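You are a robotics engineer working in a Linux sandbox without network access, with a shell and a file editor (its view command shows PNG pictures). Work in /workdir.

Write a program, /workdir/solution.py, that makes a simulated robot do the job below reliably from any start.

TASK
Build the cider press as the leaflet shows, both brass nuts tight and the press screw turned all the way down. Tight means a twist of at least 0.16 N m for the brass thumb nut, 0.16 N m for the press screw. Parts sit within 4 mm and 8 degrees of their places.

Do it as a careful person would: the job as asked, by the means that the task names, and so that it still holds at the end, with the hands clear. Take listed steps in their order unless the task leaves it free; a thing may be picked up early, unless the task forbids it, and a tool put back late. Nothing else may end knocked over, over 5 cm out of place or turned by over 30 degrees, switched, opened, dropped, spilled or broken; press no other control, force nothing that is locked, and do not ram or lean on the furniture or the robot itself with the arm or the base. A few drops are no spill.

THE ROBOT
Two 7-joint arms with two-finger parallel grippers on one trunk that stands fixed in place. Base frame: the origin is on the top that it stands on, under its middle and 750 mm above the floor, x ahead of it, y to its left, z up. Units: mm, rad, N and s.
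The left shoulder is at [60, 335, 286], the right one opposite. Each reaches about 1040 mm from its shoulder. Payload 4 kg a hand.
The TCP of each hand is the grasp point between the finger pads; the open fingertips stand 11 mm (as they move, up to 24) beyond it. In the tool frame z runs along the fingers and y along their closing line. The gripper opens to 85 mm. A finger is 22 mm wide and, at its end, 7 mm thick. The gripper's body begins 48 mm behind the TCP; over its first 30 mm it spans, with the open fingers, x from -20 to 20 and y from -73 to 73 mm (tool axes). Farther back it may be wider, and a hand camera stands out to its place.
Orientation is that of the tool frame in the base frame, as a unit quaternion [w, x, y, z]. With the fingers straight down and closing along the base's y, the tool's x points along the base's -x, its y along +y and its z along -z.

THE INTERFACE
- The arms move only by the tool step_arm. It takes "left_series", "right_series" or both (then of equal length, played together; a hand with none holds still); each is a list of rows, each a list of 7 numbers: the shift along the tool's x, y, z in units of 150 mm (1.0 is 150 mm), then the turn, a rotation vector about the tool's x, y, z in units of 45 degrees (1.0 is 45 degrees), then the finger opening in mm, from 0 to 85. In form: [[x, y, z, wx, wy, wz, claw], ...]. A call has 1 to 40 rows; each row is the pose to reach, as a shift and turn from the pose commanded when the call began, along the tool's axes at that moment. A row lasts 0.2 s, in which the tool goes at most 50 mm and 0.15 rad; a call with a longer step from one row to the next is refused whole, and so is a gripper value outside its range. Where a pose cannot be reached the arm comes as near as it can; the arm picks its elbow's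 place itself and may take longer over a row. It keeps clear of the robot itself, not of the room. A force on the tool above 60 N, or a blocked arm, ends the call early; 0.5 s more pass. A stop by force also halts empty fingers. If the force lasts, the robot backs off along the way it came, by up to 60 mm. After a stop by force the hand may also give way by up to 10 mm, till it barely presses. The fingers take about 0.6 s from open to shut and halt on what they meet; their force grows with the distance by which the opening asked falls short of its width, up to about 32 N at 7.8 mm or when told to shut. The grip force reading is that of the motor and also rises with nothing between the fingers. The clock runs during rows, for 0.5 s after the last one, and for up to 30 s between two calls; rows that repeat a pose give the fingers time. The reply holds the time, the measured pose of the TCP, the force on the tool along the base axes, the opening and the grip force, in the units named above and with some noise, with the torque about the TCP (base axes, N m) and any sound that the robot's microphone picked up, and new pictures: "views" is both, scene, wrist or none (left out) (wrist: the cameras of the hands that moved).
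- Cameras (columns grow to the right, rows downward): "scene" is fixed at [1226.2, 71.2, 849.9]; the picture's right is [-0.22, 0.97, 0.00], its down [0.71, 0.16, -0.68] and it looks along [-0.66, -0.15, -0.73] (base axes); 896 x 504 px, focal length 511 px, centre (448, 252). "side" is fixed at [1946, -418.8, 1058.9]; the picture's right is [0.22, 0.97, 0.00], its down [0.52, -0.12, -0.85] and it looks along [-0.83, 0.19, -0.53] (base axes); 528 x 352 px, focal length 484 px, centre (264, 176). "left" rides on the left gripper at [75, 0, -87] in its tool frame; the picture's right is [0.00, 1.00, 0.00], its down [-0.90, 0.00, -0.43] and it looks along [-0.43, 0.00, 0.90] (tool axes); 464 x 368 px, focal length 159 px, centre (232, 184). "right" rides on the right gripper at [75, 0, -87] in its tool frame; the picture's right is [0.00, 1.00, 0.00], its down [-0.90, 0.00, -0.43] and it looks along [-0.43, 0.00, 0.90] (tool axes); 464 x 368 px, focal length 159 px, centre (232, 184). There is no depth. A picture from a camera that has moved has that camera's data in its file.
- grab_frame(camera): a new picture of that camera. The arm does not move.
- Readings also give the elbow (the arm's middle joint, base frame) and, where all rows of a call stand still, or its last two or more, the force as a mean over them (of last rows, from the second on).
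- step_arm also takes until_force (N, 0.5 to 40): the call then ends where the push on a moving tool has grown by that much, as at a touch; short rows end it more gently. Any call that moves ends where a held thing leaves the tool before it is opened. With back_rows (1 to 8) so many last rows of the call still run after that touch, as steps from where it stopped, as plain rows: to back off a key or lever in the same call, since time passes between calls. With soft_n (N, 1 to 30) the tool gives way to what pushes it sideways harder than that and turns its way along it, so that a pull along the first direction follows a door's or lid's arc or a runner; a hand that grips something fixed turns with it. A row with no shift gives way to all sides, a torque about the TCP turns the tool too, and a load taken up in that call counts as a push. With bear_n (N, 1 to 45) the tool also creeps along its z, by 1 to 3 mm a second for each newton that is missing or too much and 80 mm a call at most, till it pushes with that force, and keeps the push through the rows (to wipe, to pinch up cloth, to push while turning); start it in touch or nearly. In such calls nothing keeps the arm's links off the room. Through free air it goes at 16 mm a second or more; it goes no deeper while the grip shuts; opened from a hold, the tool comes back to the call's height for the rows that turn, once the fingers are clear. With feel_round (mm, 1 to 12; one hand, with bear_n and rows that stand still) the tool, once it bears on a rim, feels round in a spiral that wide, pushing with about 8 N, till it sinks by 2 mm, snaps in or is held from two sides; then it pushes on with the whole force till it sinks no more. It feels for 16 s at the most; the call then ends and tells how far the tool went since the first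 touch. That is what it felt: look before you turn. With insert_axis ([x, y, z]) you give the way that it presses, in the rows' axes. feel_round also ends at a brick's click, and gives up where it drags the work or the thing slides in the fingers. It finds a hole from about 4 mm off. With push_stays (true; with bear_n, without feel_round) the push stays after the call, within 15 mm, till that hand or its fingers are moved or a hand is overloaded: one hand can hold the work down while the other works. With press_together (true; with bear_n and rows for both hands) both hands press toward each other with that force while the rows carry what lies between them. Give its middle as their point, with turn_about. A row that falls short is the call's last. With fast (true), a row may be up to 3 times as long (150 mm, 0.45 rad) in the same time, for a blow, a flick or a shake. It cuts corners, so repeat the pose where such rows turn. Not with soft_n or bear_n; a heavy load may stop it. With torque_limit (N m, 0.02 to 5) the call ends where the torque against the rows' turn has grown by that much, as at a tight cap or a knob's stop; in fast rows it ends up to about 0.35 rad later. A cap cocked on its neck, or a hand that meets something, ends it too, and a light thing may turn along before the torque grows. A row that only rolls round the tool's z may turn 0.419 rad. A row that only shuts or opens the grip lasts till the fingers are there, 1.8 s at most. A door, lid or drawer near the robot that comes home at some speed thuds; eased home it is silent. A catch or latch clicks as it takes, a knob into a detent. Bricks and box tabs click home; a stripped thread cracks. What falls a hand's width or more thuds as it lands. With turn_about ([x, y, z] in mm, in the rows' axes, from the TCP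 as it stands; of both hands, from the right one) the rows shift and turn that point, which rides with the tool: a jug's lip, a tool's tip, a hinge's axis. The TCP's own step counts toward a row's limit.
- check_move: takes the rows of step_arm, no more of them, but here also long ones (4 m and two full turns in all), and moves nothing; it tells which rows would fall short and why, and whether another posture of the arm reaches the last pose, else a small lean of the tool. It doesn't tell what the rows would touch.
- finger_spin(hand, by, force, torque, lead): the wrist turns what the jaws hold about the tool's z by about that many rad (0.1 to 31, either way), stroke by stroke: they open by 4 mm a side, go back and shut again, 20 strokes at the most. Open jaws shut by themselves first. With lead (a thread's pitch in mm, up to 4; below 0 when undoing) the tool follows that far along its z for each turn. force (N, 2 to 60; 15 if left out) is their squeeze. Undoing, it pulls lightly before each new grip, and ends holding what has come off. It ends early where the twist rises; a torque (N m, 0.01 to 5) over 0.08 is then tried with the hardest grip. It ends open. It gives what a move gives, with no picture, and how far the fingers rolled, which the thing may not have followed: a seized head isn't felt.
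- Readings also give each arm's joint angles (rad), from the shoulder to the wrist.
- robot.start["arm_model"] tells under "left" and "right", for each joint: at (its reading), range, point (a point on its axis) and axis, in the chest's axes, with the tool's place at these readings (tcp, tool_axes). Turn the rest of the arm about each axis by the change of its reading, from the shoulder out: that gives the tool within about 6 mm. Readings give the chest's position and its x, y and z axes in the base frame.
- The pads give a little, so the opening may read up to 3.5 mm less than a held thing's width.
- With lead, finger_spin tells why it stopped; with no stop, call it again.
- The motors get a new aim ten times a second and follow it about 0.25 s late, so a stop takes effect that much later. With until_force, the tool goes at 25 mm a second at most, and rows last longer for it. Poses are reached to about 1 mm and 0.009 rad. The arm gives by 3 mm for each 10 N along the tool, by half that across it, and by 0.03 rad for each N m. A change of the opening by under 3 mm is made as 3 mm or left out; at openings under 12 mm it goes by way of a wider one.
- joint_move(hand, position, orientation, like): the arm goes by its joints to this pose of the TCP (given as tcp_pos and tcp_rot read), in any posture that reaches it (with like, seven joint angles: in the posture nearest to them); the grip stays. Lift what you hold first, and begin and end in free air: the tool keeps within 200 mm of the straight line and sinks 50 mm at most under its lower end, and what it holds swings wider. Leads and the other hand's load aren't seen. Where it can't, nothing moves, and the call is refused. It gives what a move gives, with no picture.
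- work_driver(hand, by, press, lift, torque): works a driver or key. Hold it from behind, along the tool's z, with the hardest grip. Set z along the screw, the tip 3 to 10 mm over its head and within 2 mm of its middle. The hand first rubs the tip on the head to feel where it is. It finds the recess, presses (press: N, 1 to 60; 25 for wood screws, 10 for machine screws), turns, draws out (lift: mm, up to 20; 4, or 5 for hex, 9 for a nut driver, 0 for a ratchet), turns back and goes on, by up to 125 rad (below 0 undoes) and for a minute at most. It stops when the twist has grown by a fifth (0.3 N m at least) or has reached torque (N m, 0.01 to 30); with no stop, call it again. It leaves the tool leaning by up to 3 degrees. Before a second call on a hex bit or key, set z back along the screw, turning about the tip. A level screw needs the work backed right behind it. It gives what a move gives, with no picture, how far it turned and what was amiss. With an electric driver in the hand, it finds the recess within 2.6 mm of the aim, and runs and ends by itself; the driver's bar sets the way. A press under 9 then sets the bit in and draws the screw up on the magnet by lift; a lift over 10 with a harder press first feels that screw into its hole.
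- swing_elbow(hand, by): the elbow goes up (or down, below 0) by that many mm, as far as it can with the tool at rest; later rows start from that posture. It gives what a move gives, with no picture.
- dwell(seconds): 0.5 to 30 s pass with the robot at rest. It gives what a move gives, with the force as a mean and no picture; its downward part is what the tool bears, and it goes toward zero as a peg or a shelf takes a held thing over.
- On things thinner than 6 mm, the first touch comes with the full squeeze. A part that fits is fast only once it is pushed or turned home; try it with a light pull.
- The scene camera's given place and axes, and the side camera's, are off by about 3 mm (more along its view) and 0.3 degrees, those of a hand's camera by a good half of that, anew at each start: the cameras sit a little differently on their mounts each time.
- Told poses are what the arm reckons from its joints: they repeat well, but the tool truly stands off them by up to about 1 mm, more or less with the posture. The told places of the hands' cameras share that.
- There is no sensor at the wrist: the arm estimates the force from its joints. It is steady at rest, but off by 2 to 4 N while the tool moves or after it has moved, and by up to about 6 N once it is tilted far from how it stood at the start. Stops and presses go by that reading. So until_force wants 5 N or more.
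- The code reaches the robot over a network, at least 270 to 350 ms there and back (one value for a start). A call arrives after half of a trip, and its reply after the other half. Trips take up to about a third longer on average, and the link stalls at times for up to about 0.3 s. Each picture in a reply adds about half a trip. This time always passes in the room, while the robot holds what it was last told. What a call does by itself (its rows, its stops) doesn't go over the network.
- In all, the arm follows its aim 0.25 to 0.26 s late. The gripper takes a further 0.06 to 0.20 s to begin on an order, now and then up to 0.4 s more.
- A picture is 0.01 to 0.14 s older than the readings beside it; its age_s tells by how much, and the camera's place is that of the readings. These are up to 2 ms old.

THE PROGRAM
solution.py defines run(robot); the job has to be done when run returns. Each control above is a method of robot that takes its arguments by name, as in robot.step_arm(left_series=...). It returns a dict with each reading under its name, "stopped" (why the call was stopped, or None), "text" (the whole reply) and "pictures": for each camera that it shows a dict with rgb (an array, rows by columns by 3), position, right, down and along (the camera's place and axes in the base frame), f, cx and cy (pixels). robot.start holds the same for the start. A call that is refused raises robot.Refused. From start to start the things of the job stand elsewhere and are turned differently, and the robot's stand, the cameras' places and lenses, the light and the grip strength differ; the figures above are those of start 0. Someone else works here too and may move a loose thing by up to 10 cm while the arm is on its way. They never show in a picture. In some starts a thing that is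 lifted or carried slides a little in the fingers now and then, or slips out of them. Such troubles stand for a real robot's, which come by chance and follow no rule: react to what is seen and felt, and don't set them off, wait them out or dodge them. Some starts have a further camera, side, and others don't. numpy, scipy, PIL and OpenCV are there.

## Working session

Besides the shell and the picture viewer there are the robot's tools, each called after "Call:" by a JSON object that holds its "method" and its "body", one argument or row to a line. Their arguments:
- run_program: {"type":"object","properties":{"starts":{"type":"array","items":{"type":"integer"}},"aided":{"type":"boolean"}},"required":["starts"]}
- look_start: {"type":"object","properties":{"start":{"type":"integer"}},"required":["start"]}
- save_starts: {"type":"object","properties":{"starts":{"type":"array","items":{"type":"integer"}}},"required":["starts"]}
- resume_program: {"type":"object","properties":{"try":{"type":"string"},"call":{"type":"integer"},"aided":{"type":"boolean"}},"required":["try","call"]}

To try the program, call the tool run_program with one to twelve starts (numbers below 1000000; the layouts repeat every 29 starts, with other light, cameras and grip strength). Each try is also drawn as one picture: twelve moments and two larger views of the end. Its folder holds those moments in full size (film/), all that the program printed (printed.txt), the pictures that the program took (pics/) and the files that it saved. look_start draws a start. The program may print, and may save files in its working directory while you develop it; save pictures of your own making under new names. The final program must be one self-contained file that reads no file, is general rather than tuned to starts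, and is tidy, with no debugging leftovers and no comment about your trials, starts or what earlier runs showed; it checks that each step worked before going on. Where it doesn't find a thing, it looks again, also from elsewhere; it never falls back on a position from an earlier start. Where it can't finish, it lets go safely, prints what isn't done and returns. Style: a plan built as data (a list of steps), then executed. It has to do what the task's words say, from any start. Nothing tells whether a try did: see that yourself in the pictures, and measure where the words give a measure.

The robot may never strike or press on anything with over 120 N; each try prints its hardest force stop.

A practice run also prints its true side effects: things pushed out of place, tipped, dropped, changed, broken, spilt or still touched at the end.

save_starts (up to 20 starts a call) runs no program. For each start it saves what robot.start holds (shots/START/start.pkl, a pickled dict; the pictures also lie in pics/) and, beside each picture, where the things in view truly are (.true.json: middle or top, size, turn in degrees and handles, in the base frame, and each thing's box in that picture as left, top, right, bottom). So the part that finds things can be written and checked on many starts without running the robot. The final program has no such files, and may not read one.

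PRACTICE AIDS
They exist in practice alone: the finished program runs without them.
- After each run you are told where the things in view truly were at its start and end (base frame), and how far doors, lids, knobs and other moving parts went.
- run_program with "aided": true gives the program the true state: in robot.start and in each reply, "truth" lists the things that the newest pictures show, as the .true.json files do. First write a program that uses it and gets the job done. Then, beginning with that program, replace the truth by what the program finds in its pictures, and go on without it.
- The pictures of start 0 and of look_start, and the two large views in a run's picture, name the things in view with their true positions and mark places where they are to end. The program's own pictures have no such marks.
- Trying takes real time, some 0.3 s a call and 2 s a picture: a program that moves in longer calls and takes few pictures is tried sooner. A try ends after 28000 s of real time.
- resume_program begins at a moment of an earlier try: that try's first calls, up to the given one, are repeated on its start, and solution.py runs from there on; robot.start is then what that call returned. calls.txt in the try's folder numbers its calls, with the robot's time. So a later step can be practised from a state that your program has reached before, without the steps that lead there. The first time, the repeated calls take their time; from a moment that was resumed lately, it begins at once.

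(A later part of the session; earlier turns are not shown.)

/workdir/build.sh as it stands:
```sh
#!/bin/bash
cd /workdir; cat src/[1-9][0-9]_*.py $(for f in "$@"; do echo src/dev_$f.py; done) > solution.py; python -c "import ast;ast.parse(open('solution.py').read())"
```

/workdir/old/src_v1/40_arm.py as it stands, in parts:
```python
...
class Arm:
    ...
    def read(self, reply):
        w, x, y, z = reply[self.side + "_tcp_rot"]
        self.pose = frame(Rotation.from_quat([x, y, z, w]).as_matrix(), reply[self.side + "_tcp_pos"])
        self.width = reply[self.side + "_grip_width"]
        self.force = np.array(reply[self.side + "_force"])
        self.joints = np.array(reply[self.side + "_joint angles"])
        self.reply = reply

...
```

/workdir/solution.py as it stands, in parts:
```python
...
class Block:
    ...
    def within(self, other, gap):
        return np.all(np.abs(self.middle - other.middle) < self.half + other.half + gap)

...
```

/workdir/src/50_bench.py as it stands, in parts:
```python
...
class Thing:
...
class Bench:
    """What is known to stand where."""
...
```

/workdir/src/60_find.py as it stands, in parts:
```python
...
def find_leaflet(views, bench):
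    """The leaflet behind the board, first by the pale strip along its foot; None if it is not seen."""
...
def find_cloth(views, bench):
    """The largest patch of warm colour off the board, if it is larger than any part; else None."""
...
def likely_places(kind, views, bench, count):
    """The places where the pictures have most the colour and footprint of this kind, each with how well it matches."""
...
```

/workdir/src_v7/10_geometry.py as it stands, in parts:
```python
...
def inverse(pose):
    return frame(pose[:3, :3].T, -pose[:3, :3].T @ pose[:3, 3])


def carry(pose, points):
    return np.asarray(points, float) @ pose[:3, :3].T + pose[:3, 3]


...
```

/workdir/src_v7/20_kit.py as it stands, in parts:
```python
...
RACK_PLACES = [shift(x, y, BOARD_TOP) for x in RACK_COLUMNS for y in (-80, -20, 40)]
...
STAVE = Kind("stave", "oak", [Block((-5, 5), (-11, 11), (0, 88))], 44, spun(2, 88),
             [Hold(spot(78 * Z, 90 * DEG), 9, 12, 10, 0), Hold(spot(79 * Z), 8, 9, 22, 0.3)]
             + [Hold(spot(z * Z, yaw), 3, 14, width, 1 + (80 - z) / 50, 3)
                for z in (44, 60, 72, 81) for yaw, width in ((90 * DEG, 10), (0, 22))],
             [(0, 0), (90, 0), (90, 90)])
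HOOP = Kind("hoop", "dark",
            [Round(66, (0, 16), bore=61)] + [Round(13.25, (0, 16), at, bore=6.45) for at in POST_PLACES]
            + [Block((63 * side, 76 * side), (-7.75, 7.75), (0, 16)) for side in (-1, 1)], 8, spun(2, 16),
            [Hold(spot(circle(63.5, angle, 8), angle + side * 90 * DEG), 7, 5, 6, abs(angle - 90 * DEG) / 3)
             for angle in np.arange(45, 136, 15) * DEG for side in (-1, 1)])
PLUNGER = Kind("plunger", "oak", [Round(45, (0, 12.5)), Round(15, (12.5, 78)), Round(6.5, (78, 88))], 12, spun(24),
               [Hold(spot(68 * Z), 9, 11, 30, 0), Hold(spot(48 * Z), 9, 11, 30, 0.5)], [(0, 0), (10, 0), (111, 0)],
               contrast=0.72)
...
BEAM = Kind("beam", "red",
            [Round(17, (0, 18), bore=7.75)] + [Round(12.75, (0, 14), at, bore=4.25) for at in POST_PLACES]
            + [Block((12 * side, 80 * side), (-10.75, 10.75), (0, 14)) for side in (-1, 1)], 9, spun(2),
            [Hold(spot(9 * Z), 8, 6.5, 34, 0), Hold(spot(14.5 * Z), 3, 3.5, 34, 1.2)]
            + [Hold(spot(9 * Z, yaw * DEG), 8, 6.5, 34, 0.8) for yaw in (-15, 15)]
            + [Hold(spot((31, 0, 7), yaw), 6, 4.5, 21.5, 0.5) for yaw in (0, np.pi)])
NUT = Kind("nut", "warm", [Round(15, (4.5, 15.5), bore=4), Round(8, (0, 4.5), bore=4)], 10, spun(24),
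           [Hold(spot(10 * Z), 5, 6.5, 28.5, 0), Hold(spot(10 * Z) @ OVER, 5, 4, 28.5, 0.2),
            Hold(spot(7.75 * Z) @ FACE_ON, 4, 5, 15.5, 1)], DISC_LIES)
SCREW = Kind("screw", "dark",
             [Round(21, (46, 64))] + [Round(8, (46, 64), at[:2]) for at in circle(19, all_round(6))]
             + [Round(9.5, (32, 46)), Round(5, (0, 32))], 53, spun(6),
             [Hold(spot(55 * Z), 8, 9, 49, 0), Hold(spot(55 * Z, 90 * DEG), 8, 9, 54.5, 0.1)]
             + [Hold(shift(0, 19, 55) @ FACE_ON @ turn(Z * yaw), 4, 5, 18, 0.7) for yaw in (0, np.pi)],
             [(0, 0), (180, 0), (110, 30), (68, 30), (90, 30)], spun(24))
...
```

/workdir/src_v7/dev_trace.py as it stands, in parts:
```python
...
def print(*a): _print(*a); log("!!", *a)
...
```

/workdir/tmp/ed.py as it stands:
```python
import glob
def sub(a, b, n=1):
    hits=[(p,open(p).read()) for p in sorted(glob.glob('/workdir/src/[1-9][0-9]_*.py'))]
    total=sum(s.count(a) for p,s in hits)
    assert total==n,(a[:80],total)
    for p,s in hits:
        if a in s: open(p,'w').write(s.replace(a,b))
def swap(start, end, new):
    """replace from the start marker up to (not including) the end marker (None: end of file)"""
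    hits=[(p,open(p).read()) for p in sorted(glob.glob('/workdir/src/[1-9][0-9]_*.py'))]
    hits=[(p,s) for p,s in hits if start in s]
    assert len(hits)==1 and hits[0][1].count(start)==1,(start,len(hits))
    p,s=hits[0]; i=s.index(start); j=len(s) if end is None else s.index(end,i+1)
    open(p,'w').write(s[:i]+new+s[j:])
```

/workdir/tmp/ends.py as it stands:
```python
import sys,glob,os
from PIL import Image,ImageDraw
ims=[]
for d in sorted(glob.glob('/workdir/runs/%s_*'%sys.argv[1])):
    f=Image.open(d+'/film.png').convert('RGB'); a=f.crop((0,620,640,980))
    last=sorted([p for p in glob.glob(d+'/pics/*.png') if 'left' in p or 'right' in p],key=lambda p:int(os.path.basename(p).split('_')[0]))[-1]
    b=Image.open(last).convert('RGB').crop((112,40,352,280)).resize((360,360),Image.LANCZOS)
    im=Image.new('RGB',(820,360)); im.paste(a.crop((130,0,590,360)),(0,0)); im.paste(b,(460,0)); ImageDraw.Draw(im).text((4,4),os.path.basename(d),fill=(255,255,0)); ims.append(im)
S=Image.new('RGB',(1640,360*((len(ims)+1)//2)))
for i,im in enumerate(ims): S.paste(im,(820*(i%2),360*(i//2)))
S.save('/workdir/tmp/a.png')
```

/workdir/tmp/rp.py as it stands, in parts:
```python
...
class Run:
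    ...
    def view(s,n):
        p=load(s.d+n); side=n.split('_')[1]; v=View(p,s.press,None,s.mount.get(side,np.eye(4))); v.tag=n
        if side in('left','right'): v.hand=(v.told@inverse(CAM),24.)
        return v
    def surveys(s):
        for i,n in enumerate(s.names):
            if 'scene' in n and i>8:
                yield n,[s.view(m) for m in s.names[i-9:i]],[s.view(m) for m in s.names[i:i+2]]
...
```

Call:
{"method": "run_program", "body": {
  "starts": [111]
}}

```text
start 111: the program ran to its end; ended at 213 s after 87 calls; force stops 0; side effects: none; picture: runs/039_start111/film.png
truly, at the start (base frame, mm): oak stave middle [283.0, -233.0, 53.0], turned 45.0 degrees; oak stave middle [313.0, -204.0, 53.0], turned 45.0 degrees; oak stave middle [342.0, -174.0, 53.0], turned 45.0 degrees; oak stave middle [372.0, -144.0, 53.0], turned 45.0 degrees; oak stave middle [240.0, -191.0, 53.0], turned 45.0 degrees; oak stave middle [270.0, -161.0, 53.0], turned 45.0 degrees; oak stave middle [300.0, -132.0, 53.0], turned 45.0 degrees; oak stave middle [330.0, -102.0, 53.0], turned 45.0 degrees; oak stave middle [198.0, -148.0, 53.0], turned 45.0 degrees; oak stave middle [228.0, -119.0, 53.0], turned 45.0 degrees; oak stave middle [257.0, -89.0, 53.0], turned 45.0 degrees; oak stave middle [287.0, -59.0, 53.0], turned 45.0 degrees; iron hoop middle [635.0, 305.0, 17.0], turned 45.0 degrees; oak plunger middle [322.0, 11.0, 53.0], turned 45.0 degrees; thrust cap middle [650.0, 17.0, 14.0], turned 108.0 degrees; press beam middle [716.0, 225.0, 18.0], turned 45.0 degrees
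truly, at the end (base frame, mm): oak stave middle [283.0, -233.0, 53.0], turned 45.0 degrees; oak stave middle [313.0, -204.0, 53.0], turned 45.0 degrees; oak stave middle [342.0, -174.0, 53.0], turned 45.0 degrees; oak stave middle [372.0, -144.0, 53.0], turned 45.0 degrees; oak stave middle [240.0, -191.0, 53.0], turned 45.0 degrees; oak stave middle [270.0, -161.0, 53.0], turned 45.0 degrees; oak stave middle [300.0, -132.0, 53.0], turned 45.0 degrees; oak stave middle [330.0, -102.0, 53.0], turned 45.0 degrees; oak stave middle [198.0, -148.0, 53.0], turned 45.0 degrees; oak stave middle [228.0, -119.0, 53.0], turned 45.0 degrees; oak stave middle [257.0, -89.0, 53.0], turned 45.0 degrees; oak stave middle [287.0, -59.0, 53.0], turned 45.0 degrees; iron hoop middle [635.0, 305.0, 17.0], turned 45.0 degrees; oak plunger middle [322.0, 11.0, 53.0], turned 45.0 degrees; thrust cap middle [650.0, 17.0, 14.0], turned 108.0 degrees; press beam middle [716.0, 225.0, 18.0], turned 45.0 degrees
Not done: set stave 1; set stave 2
```

```bash
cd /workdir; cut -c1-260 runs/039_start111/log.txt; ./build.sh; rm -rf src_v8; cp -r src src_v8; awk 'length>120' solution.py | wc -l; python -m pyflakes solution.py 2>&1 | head
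```

```text
PRESS 4 [483.5   82.     0.     0.     0.     0.73] 0.36199167
PRESS 5 [483.5   78.5    0.     0.     0.     0.73] 0.51256585
FIT left [484.27  80.74   0.     0.     0.   781.3 ] [-0.29  5.35 -1.61  7.2  -3.82 -0.04]
FIT right [483.86  80.76   0.     0.     0.   784.41] [-3.5   1.92  0.73 -2.57  0.42  2.96]
    off [ 1.72 -0.6  -0.39] [-0.94  1.73 -1.62] [-0.38  0.36 -0.17  1.33  0.06  1.45  1.27]
  locate leads 17 hoop(265.6,51.6,17.0 t0 a-175 y-0.1) 0.53 5.2s
  locate leads 17 beam(265.1,-62.3,18.0 t0 a22 y-0.0) 0.61 4.7s
  locate leads 17 plunger(-165.0,65.2,21.0 t0 a-55 y80.8) 0.75 6.0s
  locate leads 17 screw(-164.3,-129.7,33.5 t89 a-118 y-29.5) 0.49 6.1s
  locate leads 17 nut(70.1,-158.3,20.0 t10 a145 y-179.6) 0.29 3.8s
  locate leads 17 cap(71.6,-162.2,14.5 t28 a-90 y-90.0) 0.70 4.2s
  locate leads 17 nut(378.7,-168.5,12.5 t28 a-107 y-49.5) 0.48 3.4s
  locate leads 17 cap(376.0,-167.7,19.3 t25 a158 y-146.4) 0.28 3.6s
  locate leads 17 nut(330.0,-120.7,19.0 t0 a80 y-111.9) 0.65 2.5s
  locate leads 17 cap(329.5,-120.3,17.0 t0 a-158 y94.7) 0.47 3.2s
  locate leads 17 nut(-8.3,82.9,24.5 t95 a-90 y89.3) 0.32 3.4s
  locate leads 17 cap(5.4,82.9,25.7 t84 a-90 y-19.1) 0.24 3.7s
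  locate leads 17 nut(-149.8,-56.3,24.8 t70 a-113 y-168.0) 0.22 4.0s
  locate leads 17 cap(-149.3,-63.2,38.2 t37 a37 y26.4) 0.20 4.0s
  locate leads 17 nut(196.8,74.9,27.9 t124 a154 y-41.6) 0.28 3.3s
  locate leads 17 cap(189.6,71.2,39.8 t58 a-31 y-42.5) 0.20 4.7s
  locate leads 17 nut(223.6,15.7,24.6 t82 a-137 y167.4) 0.31 4.0s
  locate leads 17 cap(224.5,20.7,25.7 t84 a-140 y157.2) 0.21 4.5s
  locate leads 17 nut(214.5,-46.7,38.8 t92 a-92 y1.2) 0.33 3.5s
  locate leads 17 cap(202.9,-43.9,40.2 t87 a87 y7.1) 0.33 3.6s
  locate leads 17 nut(333.0,72.8,28.2 t73 a34 y23.4) 0.24 3.0s
  locate leads 17 cap(335.1,72.8,32.9 t82 a24 y87.1) 0.22 4.4s
  locate leads 17 nut(222.0,-41.7,27.8 t103 a90 y-46.5) 0.34 3.7s
  locate leads 17 cap(228.8,-42.2,24.9 t90 a90 y-179.5) 0.34 4.5s
  locate leads 17 nut(240.7,117.2,29.3 t108 a-82 y90.6) 0.24 3.9s
  locate leads 17 cap(243.2,117.1,25.4 t95 a-73 y-176.6) 0.20 4.1s
  locate look_closer 3 nut(378.3,-167.6,14.3 t34 a-102 y-119.3) 0.55 2.9s
  locate look_closer 3 cap(378.3,-166.5,15.8 t36 a-102 y61.2) 0.35 3.1s
STOCK 331s 12 nut(378.3,-167.6,14.3 t34 a-102 y-119.3) nut(330.0,-120.7,19.0 t0 a80 y-111.9) cap(71.6,-162.2,14.5 t28 a-90 y-90.0) screw(-164.3,-129.7,33.5 t89 a-118 y-29.5) plunger(-165.0,65.2,21.0 t0 a-55 y80.8) beam(265.1,-62.3,18.0 t0 a22 y-0.0) hoop(265.6
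!! Not done: set stave 1; set stave 2
END #87 486s legs 55 lifts 5 max [ 33.67 999.     0.8    1.81   1.93] min [-3.19 83.61  0.    0.83  0.01]
cpu 148s mem 345 MB
0
python3.13: No module named pyflakes
```

Call:
{"method": "run_program", "body": {
  "starts": [88,92,99,104,113,114]
}}

```text
start 88: the program ran to its end; ended at 1677 s after 449 calls; force stops 0; side effects: none; picture: runs/040_start88/film.png
truly, at the start (base frame, mm): oak stave middle [283.0, -233.0, 53.0], turned 45.0 degrees; oak stave middle [313.0, -204.0, 53.0], turned 45.0 degrees; oak stave middle [342.0, -174.0, 53.0], turned 45.0 degrees; oak stave middle [372.0, -144.0, 53.0], turned 45.0 degrees; oak stave middle [240.0, -191.0, 53.0], turned 45.0 degrees; oak stave middle [270.0, -161.0, 53.0], turned 45.0 degrees; oak stave middle [300.0, -132.0, 53.0], turned 45.0 degrees; oak stave middle [330.0, -102.0, 53.0], turned 45.0 degrees; oak stave middle [198.0, -148.0, 53.0], turned 45.0 degrees; oak stave middle [228.0, -119.0, 53.0], turned 45.0 degrees; oak stave middle [257.0, -89.0, 53.0], turned 45.0 degrees; oak stave middle [287.0, -59.0, 53.0], turned 45.0 degrees; iron hoop middle [635.0, 305.0, 17.0], turned 45.0 degrees; oak plunger middle [322.0, 11.0, 53.0], turned 45.0 degrees; thrust cap middle [693.0, 120.0, 17.0], turned 45.0 degrees; press beam middle [716.0, 225.0, 18.0], turned 45.0 degrees
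truly, at the end (base frame, mm): oak stave middle [458.0, 35.0, 71.0], turned 60.0 degrees; oak stave middle [438.0, 108.0, 71.0], turned -30.0 degrees; oak stave middle [537.0, 81.0, 71.0], turned 180.0 degrees; oak stave middle [511.0, 127.0, 71.0], turned 60.0 degrees; oak stave middle [431.0, 81.0, 71.0], turned 0.0 degrees; oak stave middle [511.0, 36.0, 71.0], turned 120.0 degrees; oak stave middle [458.0, 127.0, 71.0], turned -60.0 degrees; oak stave middle [530.0, 108.0, 71.0], turned 30.0 degrees; oak stave middle [485.0, 28.0, 71.0], turned 90.0 degrees; oak stave middle [438.0, 55.0, 71.0], turned 30.0 degrees; oak stave middle [530.0, 55.0, 71.0], turned 150.0 degrees; oak stave middle [484.0, 134.0, 71.0], turned 90.0 degrees; iron hoop middle [484.0, 82.0, 100.0], turned 45.0 degrees; oak plunger middle [484.0, 80.0, 86.0], turned -165.0 degrees; thrust cap middle [485.0, 80.0, 128.0], turned 150.0 degrees; press beam middle [484.0, 81.0, 159.0], turned 45.0 degrees
The press is built.

start 92: the program ran to its end; ended at 2011 s after 577 calls; force stops 0; side effects: none; picture: runs/040_start92/film.png
truly, at the start (base frame, mm): oak stave middle [283.0, -304.0, 53.0], turned 45.0 degrees; oak stave middle [313.0, -274.0, 53.0], turned 45.0 degrees; oak stave middle [342.0, -245.0, 53.0], turned 45.0 degrees; oak stave middle [372.0, -215.0, 53.0], turned 45.0 degrees; oak stave middle [241.0, -262.0, 53.0], turned 45.0 degrees; oak stave middle [270.0, -232.0, 53.0], turned 45.0 degrees; oak stave middle [300.0, -202.0, 53.0], turned 45.0 degrees; oak stave middle [330.0, -172.0, 53.0], turned 45.0 degrees; oak stave middle [198.0, -219.0, 53.0], turned 45.0 degrees; oak stave middle [228.0, -189.0, 53.0], turned 45.0 degrees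; oak stave middle [257.0, -160.0, 53.0], turned 45.0 degrees; oak stave middle [287.0, -130.0, 53.0], turned 45.0 degrees; iron hoop middle [635.0, 235.0, 17.0], turned 45.0 degrees; oak plunger middle [322.0, -60.0, 53.0], turned 45.0 degrees; thrust cap middle [728.0, 22.0, 14.0], turned -57.0 degrees; press beam middle [716.0, 154.0, 18.0], turned 45.0 degrees
truly, at the end (base frame, mm): oak stave middle [458.0, -36.0, 71.0], turned 60.0 degrees; oak stave middle [438.0, 37.0, 71.0], turned -30.0 degrees; oak stave middle [537.0, 11.0, 71.0], turned -180.0 degrees; oak stave middle [511.0, 57.0, 71.0], turned 60.0 degrees; oak stave middle [431.0, 10.0, 71.0], turned 0.0 degrees; oak stave middle [511.0, -35.0, 71.0], turned 120.0 degrees; oak stave middle [457.0, 57.0, 71.0], turned -60.0 degrees; oak stave middle [530.0, 37.0, 71.0], turned 30.0 degrees; oak stave middle [485.0, -42.0, 71.0], turned 90.0 degrees; oak stave middle [438.0, -16.0, 71.0], turned 30.0 degrees; oak stave middle [530.0, -15.0, 71.0], turned 150.0 degrees; oak stave middle [484.0, 63.0, 71.0], turned 90.0 degrees; iron hoop middle [484.0, 11.0, 100.0], turned 45.0 degrees; oak plunger middle [484.0, 10.0, 86.0], turned -100.0 degrees; thrust cap middle [484.0, 11.0, 128.0], turned -10.0 degrees; press beam middle [484.0, 11.0, 160.0], turned 46.0 degrees
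set stave 11: the stave slipped out of the fingers
put nut 2 on: the nut slipped out of the fingers
The press is built.

start 99: the program ran to its end; ended at 1829 s after 499 calls; force stops 0; side effects: none; picture: runs/040_start99/film.png
truly, at the start (base frame, mm): oak stave middle [283.0, -233.0, 53.0], turned 45.0 degrees; oak stave middle [313.0, -204.0, 53.0], turned 45.0 degrees; oak stave middle [342.0, -174.0, 53.0], turned 45.0 degrees; oak stave middle [372.0, -144.0, 53.0], turned 45.0 degrees; oak stave middle [240.0, -191.0, 53.0], turned 45.0 degrees; oak stave middle [270.0, -161.0, 53.0], turned 45.0 degrees; oak stave middle [300.0, -132.0, 53.0], turned 45.0 degrees; oak stave middle [330.0, -102.0, 53.0], turned 45.0 degrees; oak stave middle [198.0, -148.0, 53.0], turned 45.0 degrees; oak stave middle [228.0, -119.0, 53.0], turned 45.0 degrees; oak stave middle [257.0, -89.0, 53.0], turned 45.0 degrees; oak stave middle [287.0, -59.0, 53.0], turned 45.0 degrees; iron hoop middle [643.0, 330.0, 17.0], turned 46.0 degrees; oak plunger middle [322.0, 11.0, 53.0], turned 45.0 degrees; thrust cap middle [619.0, 11.0, 17.0], turned 90.0 degrees; press beam middle [716.0, 225.0, 18.0], turned 45.0 degrees
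truly, at the end (base frame, mm): oak stave middle [458.0, 35.0, 71.0], turned 60.0 degrees; oak stave middle [439.0, 107.0, 71.0], turned -30.0 degrees; oak stave middle [537.0, 82.0, 71.0], turned -180.0 degrees; oak stave middle [511.0, 127.0, 71.0], turned 60.0 degrees; oak stave middle [432.0, 81.0, 71.0], turned 0.0 degrees; oak stave middle [511.0, 36.0, 71.0], turned 120.0 degrees; oak stave middle [530.0, 107.0, 71.0], turned 30.0 degrees; oak stave middle [485.0, 28.0, 71.0], turned 90.0 degrees; oak stave middle [439.0, 55.0, 71.0], turned 30.0 degrees; oak stave middle [530.0, 55.0, 71.0], turned 150.0 degrees; iron hoop middle [484.0, 82.0, 100.0], turned 45.0 degrees; oak plunger middle [484.0, 81.0, 86.0], turned -99.0 degrees; thrust cap middle [484.0, 80.0, 128.0], turned -57.0 degrees; press beam middle [484.0, 81.0, 159.0], turned 45.0 degrees; brass thumb nut middle [424.0, 21.0, 173.0], turned -66.0 degrees; brass thumb nut middle [545.0, 142.0, 173.0], turned 113.0 degrees
The press is built.

start 104: the program ran to its end; ended at 1732 s after 457 calls; force stops 0; side effects: none; picture: runs/040_start104/film.png
truly, at the start (base frame, mm): oak stave middle [283.0, -304.0, 53.0], turned 45.0 degrees; oak stave middle [313.0, -274.0, 53.0], turned 45.0 degrees; oak stave middle [342.0, -245.0, 53.0], turned 45.0 degrees; oak stave middle [372.0, -215.0, 53.0], turned 45.0 degrees; oak stave middle [241.0, -262.0, 53.0], turned 45.0 degrees; oak stave middle [270.0, -232.0, 53.0], turned 45.0 degrees; oak stave middle [300.0, -202.0, 53.0], turned 45.0 degrees; oak stave middle [330.0, -172.0, 53.0], turned 45.0 degrees; oak stave middle [198.0, -219.0, 53.0], turned 45.0 degrees; oak stave middle [228.0, -189.0, 53.0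], turned 45.0 degrees; oak stave middle [257.0, -160.0, 53.0], turned 45.0 degrees; oak stave middle [287.0, -130.0, 53.0], turned 45.0 degrees; iron hoop middle [623.0, 271.0, 17.0], turned -138.0 degrees; oak plunger middle [322.0, -60.0, 53.0], turned 45.0 degrees; thrust cap middle [736.0, 36.0, 15.0], turned 177.0 degrees; press beam middle [716.0, 154.0, 18.0], turned 45.0 degrees
truly, at the end (base frame, mm): oak stave middle [458.0, -36.0, 71.0], turned 60.0 degrees; oak stave middle [439.0, 37.0, 71.0], turned -30.0 degrees; oak stave middle [537.0, 10.0, 71.0], turned -180.0 degrees; oak stave middle [511.0, 56.0, 71.0], turned 60.0 degrees; oak stave middle [431.0, 11.0, 71.0], turned 0.0 degrees; oak stave middle [511.0, -35.0, 71.0], turned 120.0 degrees; oak stave middle [458.0, 57.0, 71.0], turned -60.0 degrees; oak stave middle [530.0, 37.0, 71.0], turned 30.0 degrees; oak stave middle [485.0, -42.0, 71.0], turned 90.0 degrees; oak stave middle [438.0, -15.0, 71.0], turned 30.0 degrees; oak stave middle [531.0, -16.0, 71.0], turned 150.0 degrees; oak stave middle [485.0, 64.0, 71.0], turned 90.0 degrees; iron hoop middle [484.0, 11.0, 100.0], turned -135.0 degrees; oak plunger middle [484.0, 9.0, 86.0], turned -90.0 degrees; thrust cap middle [484.0, 9.0, 128.0], turned -147.0 degrees; press beam middle [484.0, 11.0, 159.0], turned 45.0 degrees
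The press is built.

start 113: the program ran to its end; ended at 1921 s after 543 calls; force stops 0; side effects: none; picture: runs/040_start113/film.png
truly, at the start (base frame, mm): oak stave middle [283.0, -304.0, 53.0], turned 45.0 degrees; oak stave middle [313.0, -274.0, 53.0], turned 45.0 degrees; oak stave middle [342.0, -245.0, 53.0], turned 45.0 degrees; oak stave middle [372.0, -215.0, 53.0], turned 45.0 degrees; oak stave middle [241.0, -262.0, 53.0], turned 45.0 degrees; oak stave middle [270.0, -232.0, 53.0], turned 45.0 degrees; oak stave middle [300.0, -202.0, 53.0], turned 45.0 degrees; oak stave middle [330.0, -172.0, 53.0], turned 45.0 degrees; oak stave middle [198.0, -219.0, 53.0], turned 45.0 degrees; oak stave middle [228.0, -189.0, 53.0], turned 45.0 degrees; oak stave middle [257.0, -160.0, 53.0], turned 45.0 degrees; oak stave middle [287.0, -130.0, 53.0], turned 45.0 degrees; iron hoop middle [672.0, 314.0, 17.0], turned 43.0 degrees; oak plunger middle [322.0, -60.0, 53.0], turned 45.0 degrees; thrust cap middle [607.0, 123.0, 17.0], turned -163.0 degrees; press beam middle [734.0, 227.0, 18.0], turned 47.0 degrees
truly, at the end (base frame, mm): oak stave middle [458.0, -35.0, 71.0], turned 60.0 degrees; oak stave middle [439.0, 37.0, 71.0], turned -30.0 degrees; oak stave middle [537.0, 11.0, 71.0], turned 180.0 degrees; oak stave middle [511.0, 57.0, 71.0], turned 60.0 degrees; oak stave middle [511.0, -34.0, 71.0], turned 120.0 degrees; oak stave middle [458.0, 57.0, 71.0], turned -60.0 degrees; oak stave middle [531.0, 37.0, 71.0], turned 30.0 degrees; oak stave middle [485.0, -42.0, 71.0], turned 90.0 degrees; oak stave middle [439.0, -16.0, 71.0], turned 29.0 degrees; oak stave middle [530.0, -15.0, 71.0], turned 150.0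 degrees; iron hoop middle [484.0, 11.0, 100.0], turned 45.0 degrees; oak plunger middle [484.0, 11.0, 86.0], turned 63.0 degrees; thrust cap middle [484.0, 12.0, 128.0], turned 59.0 degrees; press beam middle [484.0, 11.0, 159.0], turned 45.0 degrees; brass thumb nut middle [424.0, -50.0, 173.0], turned 122.0 degrees; brass thumb nut middle [545.0, 72.0, 173.0], turned -111.0 degrees
put the cap on the plunger: the cap is no longer where it was
put nut 1 on: the nut slipped out of the fingers
The press is built.

start 114: the program ran to its end; ended at 1672 s after 458 calls; force stops 0; side effects: none; picture: runs/040_start114/film.png
truly, at the start (base frame, mm): oak stave middle [283.0, -304.0, 53.0], turned 45.0 degrees; oak stave middle [313.0, -274.0, 53.0], turned 45.0 degrees; oak stave middle [342.0, -245.0, 53.0], turned 45.0 degrees; oak stave middle [372.0, -215.0, 53.0], turned 45.0 degrees; oak stave middle [241.0, -262.0, 53.0], turned 45.0 degrees; oak stave middle [270.0, -232.0, 53.0], turned 45.0 degrees; oak stave middle [300.0, -202.0, 53.0], turned 45.0 degrees; oak stave middle [330.0, -172.0, 53.0], turned 45.0 degrees; oak stave middle [198.0, -219.0, 53.0], turned 45.0 degrees; oak stave middle [228.0, -189.0, 53.0], turned 45.0 degrees; oak stave middle [257.0, -160.0, 53.0], turned 45.0 degrees; oak stave middle [287.0, -130.0, 53.0], turned 45.0 degrees; iron hoop middle [635.0, 235.0, 17.0], turned 45.0 degrees; oak plunger middle [322.0, -60.0, 53.0], turned 45.0 degrees; thrust cap middle [689.0, 7.0, 17.0], turned 78.0 degrees; press beam middle [716.0, 154.0, 18.0], turned 45.0 degrees
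truly, at the end (base frame, mm): oak stave middle [458.0, -36.0, 71.0], turned 60.0 degrees; oak stave middle [439.0, 37.0, 71.0], turned -30.0 degrees; oak stave middle [538.0, 11.0, 71.0], turned 180.0 degrees; oak stave middle [511.0, 56.0, 71.0], turned 60.0 degrees; oak stave middle [431.0, 10.0, 71.0], turned 0.0 degrees; oak stave middle [511.0, -35.0, 71.0], turned 120.0 degrees; oak stave middle [458.0, 56.0, 71.0], turned -60.0 degrees; oak stave middle [530.0, 37.0, 71.0], turned 30.0 degrees; oak stave middle [485.0, -43.0, 71.0], turned 90.0 degrees; oak stave middle [438.0, -15.0, 71.0], turned 30.0 degrees; oak stave middle [531.0, -15.0, 71.0], turned 150.0 degrees; oak stave middle [485.0, 64.0, 71.0], turned 90.0 degrees; iron hoop middle [484.0, 11.0, 100.0], turned 45.0 degrees; oak plunger middle [485.0, 11.0, 86.0], turned -95.0 degrees; thrust cap middle [485.0, 11.0, 128.0], turned 123.0 degrees; press beam middle [484.0, 10.0, 160.0], turned 45.0 degrees
The press is built.
```

```bash
cd /workdir; cd tmp; python ends.py 040; for d in ../runs/040_*; do echo $d $(grep -c finger_spin $d/calls.txt) $(ls $d/pics | grep -c side.png); done
```

```text
../runs/040_start104 9 2
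../runs/040_start113 9 4
../runs/040_start114 9 2
../runs/040_start88 9 2
../runs/040_start92 9 4
../runs/040_start99 9 2
```

View /workdir/tmp/a.png

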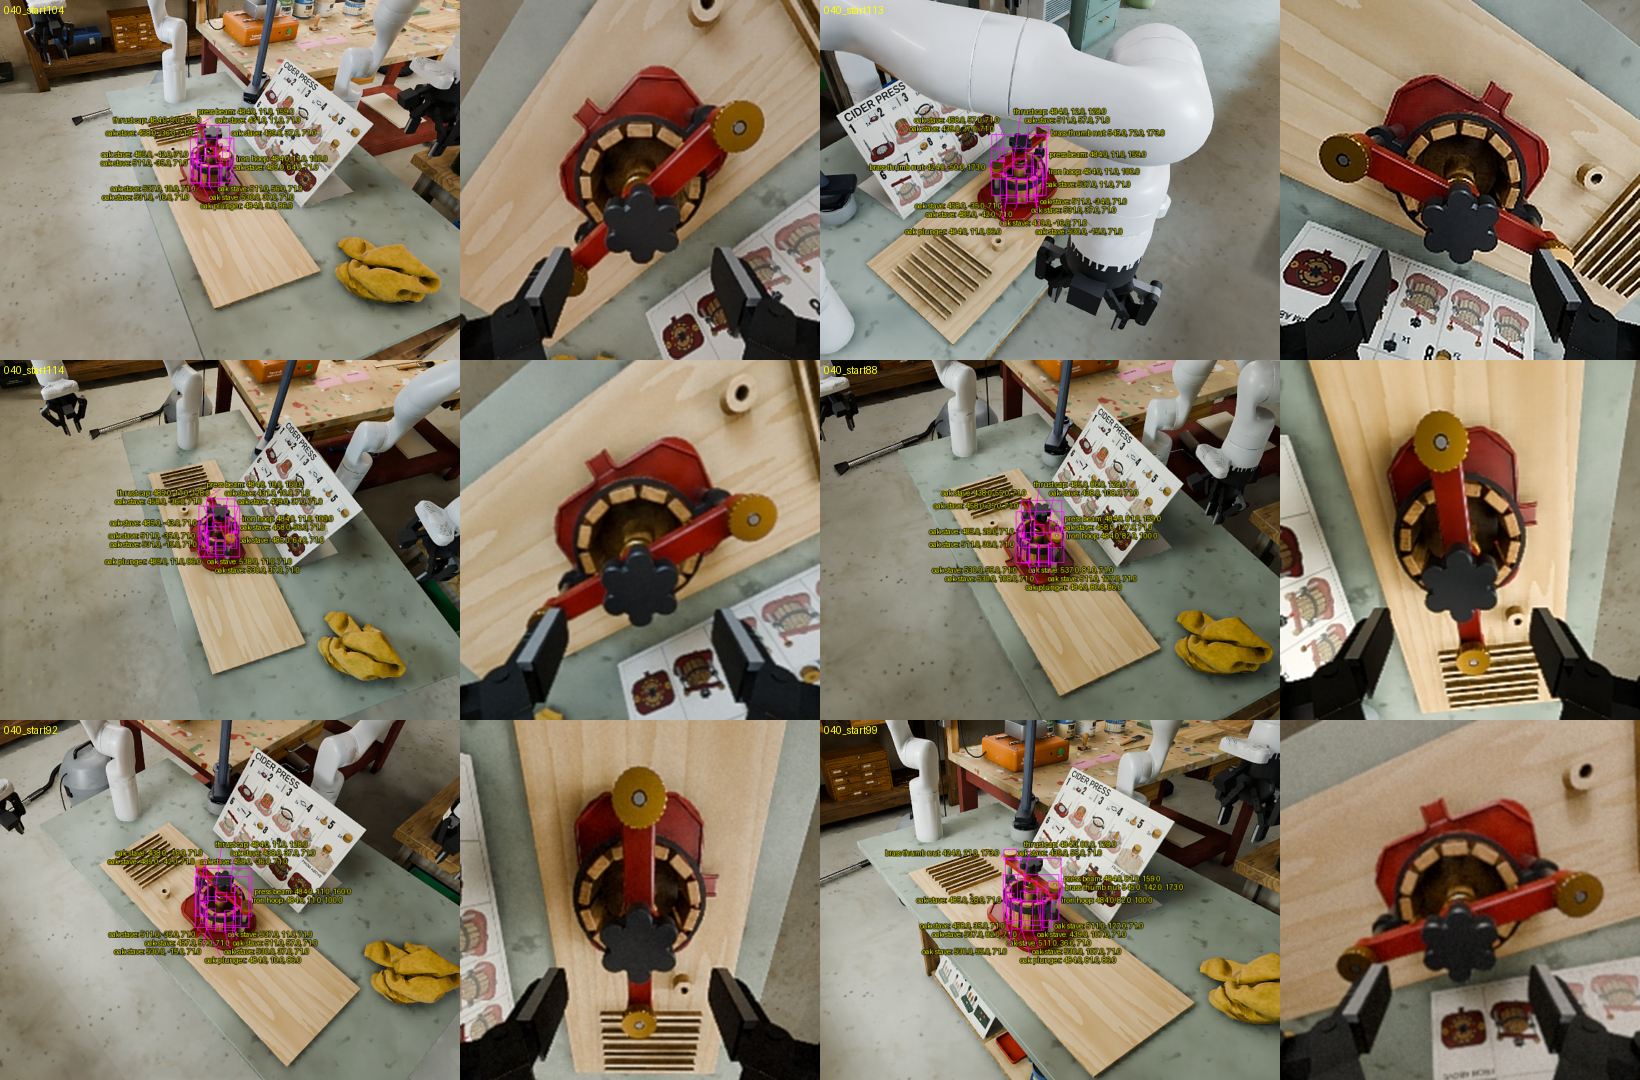

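```bash
cd /workdir/tmp; cat > ns.py <<'E'
from rp import *
for run in sys.argv[1:]:
    R=Run(run); n,V,F=next(R.surveys())
    V=[R.view(m) for m in R.names[4:12]]+V
    out=[]
    for far in (F,F[:1]):
        B=Bench(); B.press=R.press; B.loose=[Thing(STAVE,B.press@p) for p in RACK_PLACES]
        B.leaflet=find_leaflet(V+far,B); B.cloth=find_cloth(V+far,B)
        L=[carry(inverse(B.press),p)[:2].round().astype(int).tolist() for k,c in ((HOOP,1),(BEAM,1),(PLUNGER,1),(SCREW,1),(NUT,3)) for p,m in likely_places(k,V+far,B,c)]
        print(run,len(far),B.leaflet and carry(inverse(B.press),B.leaflet.pose[:3,3]).round(),bool(B.cloth),L)
E
(OMP_NUM_THREADS=1 timeout 500 python -u ns.py 040_start88 040_start92 040_start113 > n0.txt 2>&1 & OMP_NUM_THREADS=1 timeout 500 python -u ns.py 040_start99 040_start104 040_start114 > n1.txt 2>&1; wait); cat n0.txt n1.txt
```

```text
040_start88 2 [-82. 199.   3.] True [[267, 51], [266, -64], [-168, 65], [-178, -173], [176, -120], [361, -131], [298, -142]]
040_start88 1 [-82. 199.   3.] True [[267, 51], [266, -64], [-168, 65], [-178, -173], [176, -120], [361, -131], [298, -142]]
040_start92 2 [-67. 212.   3.] True [[266, 51], [266, -61], [-168, 68], [-202, -120], [36, -159], [326, -134], [176, -159]]
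040_start92 1 [-67. 212.   3.] True [[266, 51], [266, -61], [-164, 68], [-202, -120], [36, -159], [326, -134], [176, -159]]
040_start113 2 [-46. 186.   3.] True [[347, 82], [329, -23], [-167, 68], [-185, -44], [165, -8], [354, -134], [224, -162]]
040_start113 1 [-46. 186.   3.] True [[347, 82], [329, -26], [-167, 68], [-185, -44], [165, -8], [354, -138], [224, -162]]
040_start99 2 [-93. 195.   3.] True [[287, 65], [266, -64], [-167, 65], [214, 61], [329, -120], [273, -141], [46, -124]]
040_start99 1 [-93. 194.   3.] True [[287, 65], [266, -64], [-167, 65], [-153, -30], [329, -120], [273, -141], [46, -124]]
040_start104 2 [-13. 210.   3.] True [[284, 86], [266, -64], [-167, 68], [-202, -96], [424, -120], [196, -159], [116, -152]]
040_start104 1 [-13. 210.   3.] True [[284, 86], [266, -64], [-167, 68], [-202, -96], [196, -159], [424, -120], [116, -152]]
040_start114 2 [-47. 195.   2.] True [[267, 51], [267, -61], [-168, 69], [8, -184], [417, -107], [141, -145], [270, -149]]
040_start114 1 [-47. 194.   4.] True [[267, 51], [267, -61], [-168, 69], [8, -184], [417, -103], [144, -145], [270, -149]]
```

```bash
cd /workdir; wc -l solution.py; head -30 solution.py; grep -n "#" solution.py | grep -v -- "-----"; grep -n "open(\|print(\|sleep\|truth\|pickle" solution.py; python - <<'E'
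import ast,collections
s=open('solution.py').read(); t=ast.parse(s)
used=collections.Counter([n.id for n in ast.walk(t) if isinstance(n,ast.Name) and isinstance(n.ctx,ast.Load)]+[n.attr for n in ast.walk(t) if isinstance(n,ast.Attribute)])
names=[n.name for n in ast.walk(t) if isinstance(n,(ast.FunctionDef,ast.ClassDef))]+[x.id for n in t.body if isinstance(n,ast.Assign) for tg in n.targets for x in ast.walk(tg) if isinstance(x,ast.Name)]+[a.asname or a.name for n in t.body if isinstance(n,(ast.Import,ast.ImportFrom)) for a in n.names]
print('unused',[n for n in names if not used[n] and not n.startswith('__')])
E
```

```text
1930 solution.py
"""Builds the cider press in the leaflet's order: staves, hoop, plunger, cap, beam, nuts and screw.

The plan (make_plan, at the end of the file) is a list of steps. The robot first calibrates its hand cameras on the
sieve's holes and surveys the bench by fitting models of the parts to the edges in its pictures. For each step it then
looks at the part again, chooses an arm and a grasp, brings the part to its seat by sight and touch, and checks it
there. After any trouble it backs out, surveys the bench anew and tries again.
"""
import contextlib
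import copy
import functools
import itertools
from collections import namedtuple

import cv2
import numpy as np
from scipy import ndimage, optimize
from scipy.spatial.transform import Rotation


class Trouble(Exception):
    """A step did not work out. Lost is the part that is in doubt since, as it was last known."""

    def __init__(self, message, lost=None):
        super().__init__(message)
        self.lost = lost


class NoOutlook(Trouble):
    """No hand camera can be brought to see a place."""

33:# Poses are 4 x 4 matrices; lengths are in mm, angles in rad.
263:# The press's frame lies on the table under the middle of the sieve plate, with x through
264:# the two posts and the spout toward -y. A loose part's frame lies in the middle of its foot.
288:# The fingers come down the z axis of a hold's pose and shut along its y. They touch on a line of half length
289:# span, or as far to its sides as girth, and their tips go past its middle by depth. Cost tells how much worse
290:# than the best hold it is.
998:# The kinds that are searched for together, and the support from afar that spares them a closer look.
1619:# Seat is the part's pose in the press, and guide the thing that it is sighted against. The other numbers are heights
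1620:# over the seat: where the way in begins, where the hand lets go, and how much higher it may come to a stop.
1621:# A part that has play on its seat is brought back to the middle once it is in.
1624:# Seat is the part's pose when it is all the way down, and travel how far the thread takes it.
1878:            print(f"{title}: {trouble}")
1930:    print("Not done: " + "; ".join(step.title for step in builder.to_do) if builder.to_do else "The press is built.")
unused ['within']
```

```bash
cd /workdir; grep -n -B3 -A6 "def within" solution.py; grep -n "within" solution.py; cat src/40_arm.py | sed -n 1,64p; sed -n 90,172p src/40_arm.py
```

```text
133-        self.low, self.high = np.sort(np.array([x, y, z], float)).T
134-        self.middle, self.half = (self.low + self.high) / 2, (self.high - self.low) / 2
135-
136:    def within(self, other, gap):
137-        return np.all(np.abs(self.middle - other.middle) < self.half + other.half + gap)
138-
139-    def distance(self, points):
140-        out = np.abs(points - self.middle) - self.half
141-        return np.linalg.norm(np.maximum(out, 0), axis=-1) + np.minimum(out.max(-1), 0)
142-
136:    def within(self, other, gap):
1103:    """The poses in which a part could rest with its core within spread of the place: in each of its attitudes,


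# ---------------------------------------------------------------- moving

UPPER_ARM, FOREARM, WRIST_TO_TCP = 421.0, 314.0, 310.0
ROOM_ROUND_LINKS, ROOM_ROUND_TRUNK = 64.0, 140.0
CRUISE_STRIDE = 35.0
Posture = namedtuple("Posture", "elbow wrist length lean bend sway roll")
Load = namedtuple("Load", "kind pose width origin")


def roll_between(start, end):
    """The roll about the tool's axis that is left once that axis has swung into place."""
    return heading((swing(start[:3, 2], end[:3, 2]) @ start)[:3, :3].T @ end[:3, 0])


def poses_between(start, end, stride, full_turns=0):
    """Poses in even steps up to the end: the tool's axis swings over while the tool rolls about it."""
    lean, way = untwist(swing(start[:3, 2], end[:3, 2]))[3:], end[:3, 3] - start[:3, 3]
    roll = roll_between(start, end) + 2 * np.pi * full_turns
    rows = max(np.linalg.norm(way) / stride, np.linalg.norm([roll, *lean]) / 0.14, 1e-6)
    return [frame((turn(share * lean) @ start @ turn(share * roll * Z))[:3, :3], start[:3, 3] + share * way)
            for share in np.linspace(0, 1, int(np.ceil(rows)) + 1)[1:]]


class Arm:
    """One arm with its hand and camera."""

    def __init__(self, robot, side):
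        self.robot, self.side = robot, side
        self.model = model = {name: np.array(value) for name, value in robot.start["arm_model"][side].items()}
        self.chest = frame(np.transpose(robot.start["chest axes"]), robot.start["chest position"])
        self.shoulder = carry(self.chest, model["point"][1])
        self.swivel_sense = np.sign(model["axis"][0][2])
        self.roll_sense = np.sign(np.dot(model["axis"][6], model["tool_axes"][2]))
        outward = np.sign(self.shoulder[1])
        self.home = shift(self.shoulder + (450, 150 * outward, 54)) @ pointing_down(-outward)
        self.mount = np.eye(4)
        self.load = None
        self.follow(robot.start)
        self.opening = min(self.width, 85.0)

    @property
    def held(self):
        return Thing(self.load.kind, self.pose @ self.load.pose)

    def follow(self, reply, wanted=None):
        """Takes in the readings and keeps track of the commanded pose (aim), from which the next rows count.
        Tells whether the wanted pose was reached."""
        w, x, y, z = reply[self.side + "_tcp_rot"]
        self.pose = frame(Rotation.from_quat([x, y, z, w]).as_matrix(), reply[self.side + "_tcp_pos"])
        self.width = reply[self.side + "_grip_width"]
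        self.elbow = np.array(reply[self.side + "_elbow"])
        self.joints = np.array(reply[self.side + "_joint angles"])
        self.reply = reply
        off = None if wanted is None else untwist(inverse(wanted) @ self.pose)
        if off is None or np.abs(off / np.repeat([7, 0.05], 3)).max() > 1:
            self.aim, self.doubt = self.pose, 1.0
            return False
        self.doubt = min(1.0, self.doubt + np.linalg.norm(wanted[:3, 3] - self.aim[:3, 3]) / 800)
        self.aim = wanted @ twist(off * self.doubt)
        self.doubt = max(0.2, self.doubt / (1 + self.doubt))
        return True

        _, wrist, length, lean, bend, sway, roll = self.posture(poses)
        leeway = np.minimum(self.leeway(wrist), self.leeway(carry_each(poses, CAMERA_PLACE[None])[..., 0, :]) + 12)
        return np.min([np.ones_like(length), (722 - length) / 60, (length - 260) / 40, (lean - 0.12) / 0.35,
                       (bend - 0.3) / 0.3, (1.95 - bend) / 0.2, (2 - sway) / 0.6, (2.7 - np.abs(roll)) / 0.5,
                       (wrist[..., 0] - 130) / 40, (leeway - 112) / 30,
                       (np.linalg.norm(poses[..., :2, 3], axis=-1) - ROOM_ROUND_TRUNK) / 40], 0)

    def body(self, poses, opening, load=None):
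        """Points on the arm, the hand and its load at these poses, each with the room to keep round it."""
        poses, skin = np.array(poses), hand_skin(round(opening))
        if load:
            skin = np.r_[skin, np.insert(carry(load.pose, load.kind.skin), 3, 0.0, 1)]
        hand = np.c_[carry_each(poses, skin[:, :3]).reshape(-1, 3), np.tile(skin[:, 3], len(poses))]
        elbow, wrist = self.posture(poses)[:2]
        links = np.r_[np.linspace(0.8 * self.shoulder + 0.2 * elbow, elbow, 12), np.linspace(elbow, wrist, 10)]
        return np.r_[hand, np.insert(links.reshape(-1, 3), 3, ROOM_ROUND_LINKS, 1)]

    def raised(self, pose, height, righted=0.0):
        """The pose lifted to at least this height, with this share of its lean taken out, and moved in or out
        as far as the arm's reach then asks. A righted hand keeps the roll of its wrist."""
        if pose[2, 3] >= height and not righted:
            return pose
        roll = self.posture(pose).roll
        attitude = turn(righted * untwist(swing(pose[:3, 2], -Z))[3:]) @ pose
        pose = frame(attitude[:3, :3], (*pose[:2, 3], max(pose[2, 3], height)))
        inward = unit((self.shoulder - self.posture(pose).wrist) * (1, 1, 0))
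        while self.posture(pose).length > 705:
            pose = shift(5 * inward) @ pose
        while self.posture(pose).lean < 0.12 and self.posture(pose).length < 700:
            pose = shift(-5 * inward) @ pose
        return pose @ turn(Z * (roll - self.posture(pose).roll)) if righted else pose

    def path(self, stops, stride):
        """Poses from the present aim through the stops, by the shortest way."""
        return [pose for start, end in zip([self.aim, *stops], stops) for pose in poses_between(start, end, stride)]

    def route(self, stops):
        """Poses from the present aim through the stops, rolling the way that keeps the wrist off its stop."""
        poses, wound = [self.aim], self.joints[6] * self.roll_sense
        for end in stops:
            shortest, end_roll = wound + roll_between(poses[-1], end), self.posture(end).roll
            wound = end_roll if abs(end_roll) < 2.8 else shortest
            poses += poses_between(poses[-1], end, CRUISE_STRIDE, round((wound - shortest) / (2 * np.pi)))
        return poses[1:]

    def play(self, poses, views="none", **options):
        """Runs through the poses, in as many calls as it takes. Tells whether something stopped the arm."""
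        while poses:
            moves = [untwist(inverse(self.aim) @ pose) for pose in poses[:40]]
            count = next((k for k, move in enumerate(moves) if np.linalg.norm(move[3:]) > 2.8), len(moves))
            rows = [[*(move[:3] / 150).tolist(), *(move[3:] / (45 * DEG)).tolist(), float(self.opening)]
                    for move in moves[:count]]
            end, poses = poses[count - 1], poses[count:]
            reply = self.robot.step_arm(views=views, **{self.side + "_series": rows}, **options)
            reached = self.follow(reply, None if reply["stopped"] else end)
            if self.load and self.width < self.load.width - 3:
                raise self.load_trouble()
            if reply["stopped"]:
                return True
            if not reached:
                raise Trouble(f"the {self.side} arm fell short of its pose")
        return False

    def load_trouble(self):
        """What it means that the fingers have shut further on their load."""
        part = self.held
        if self.width < 3 or "left the tool" in (self.reply["stopped"] or ""):
            self.load = None
            return Trouble(f"the {part.kind.name} slipped out of the fingers", part)
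        self.load = self.load._replace(width=self.width)
        return Trouble(f"the {part.kind.name} turned in the fingers")

    def run_through(self, poses, **options):
        """Plays the poses where nothing should be in the way."""
        if self.play(poses, **options):
            raise Trouble(f"the {self.side} arm was stopped: {self.reply['stopped']}")

    def cruise(self, poses):
        """Moves through free air in short legs, bringing the elbow up after each."""
        for first in range(0, len(poses), 10):
            self.run_through(poses[first:first + 10])
            self.lift_elbow()
```

```bash
cd /workdir/tmp; python - <<'E'
from ed import *
sub('''    def within(self, other, gap):
        return np.all(np.abs(self.middle - other.middle) < self.half + other.half + gap)

''','')
E
cd ..; ./build.sh; diff solution.py runs/040_start88/solution.py; rm -rf src_v9; cp -r src src_v9; python -c "import solution" && rm -rf __pycache__
```

```text
135a136,138
>     def within(self, other, gap):
>         return np.all(np.abs(self.middle - other.middle) < self.half + other.half + gap)
> 
```

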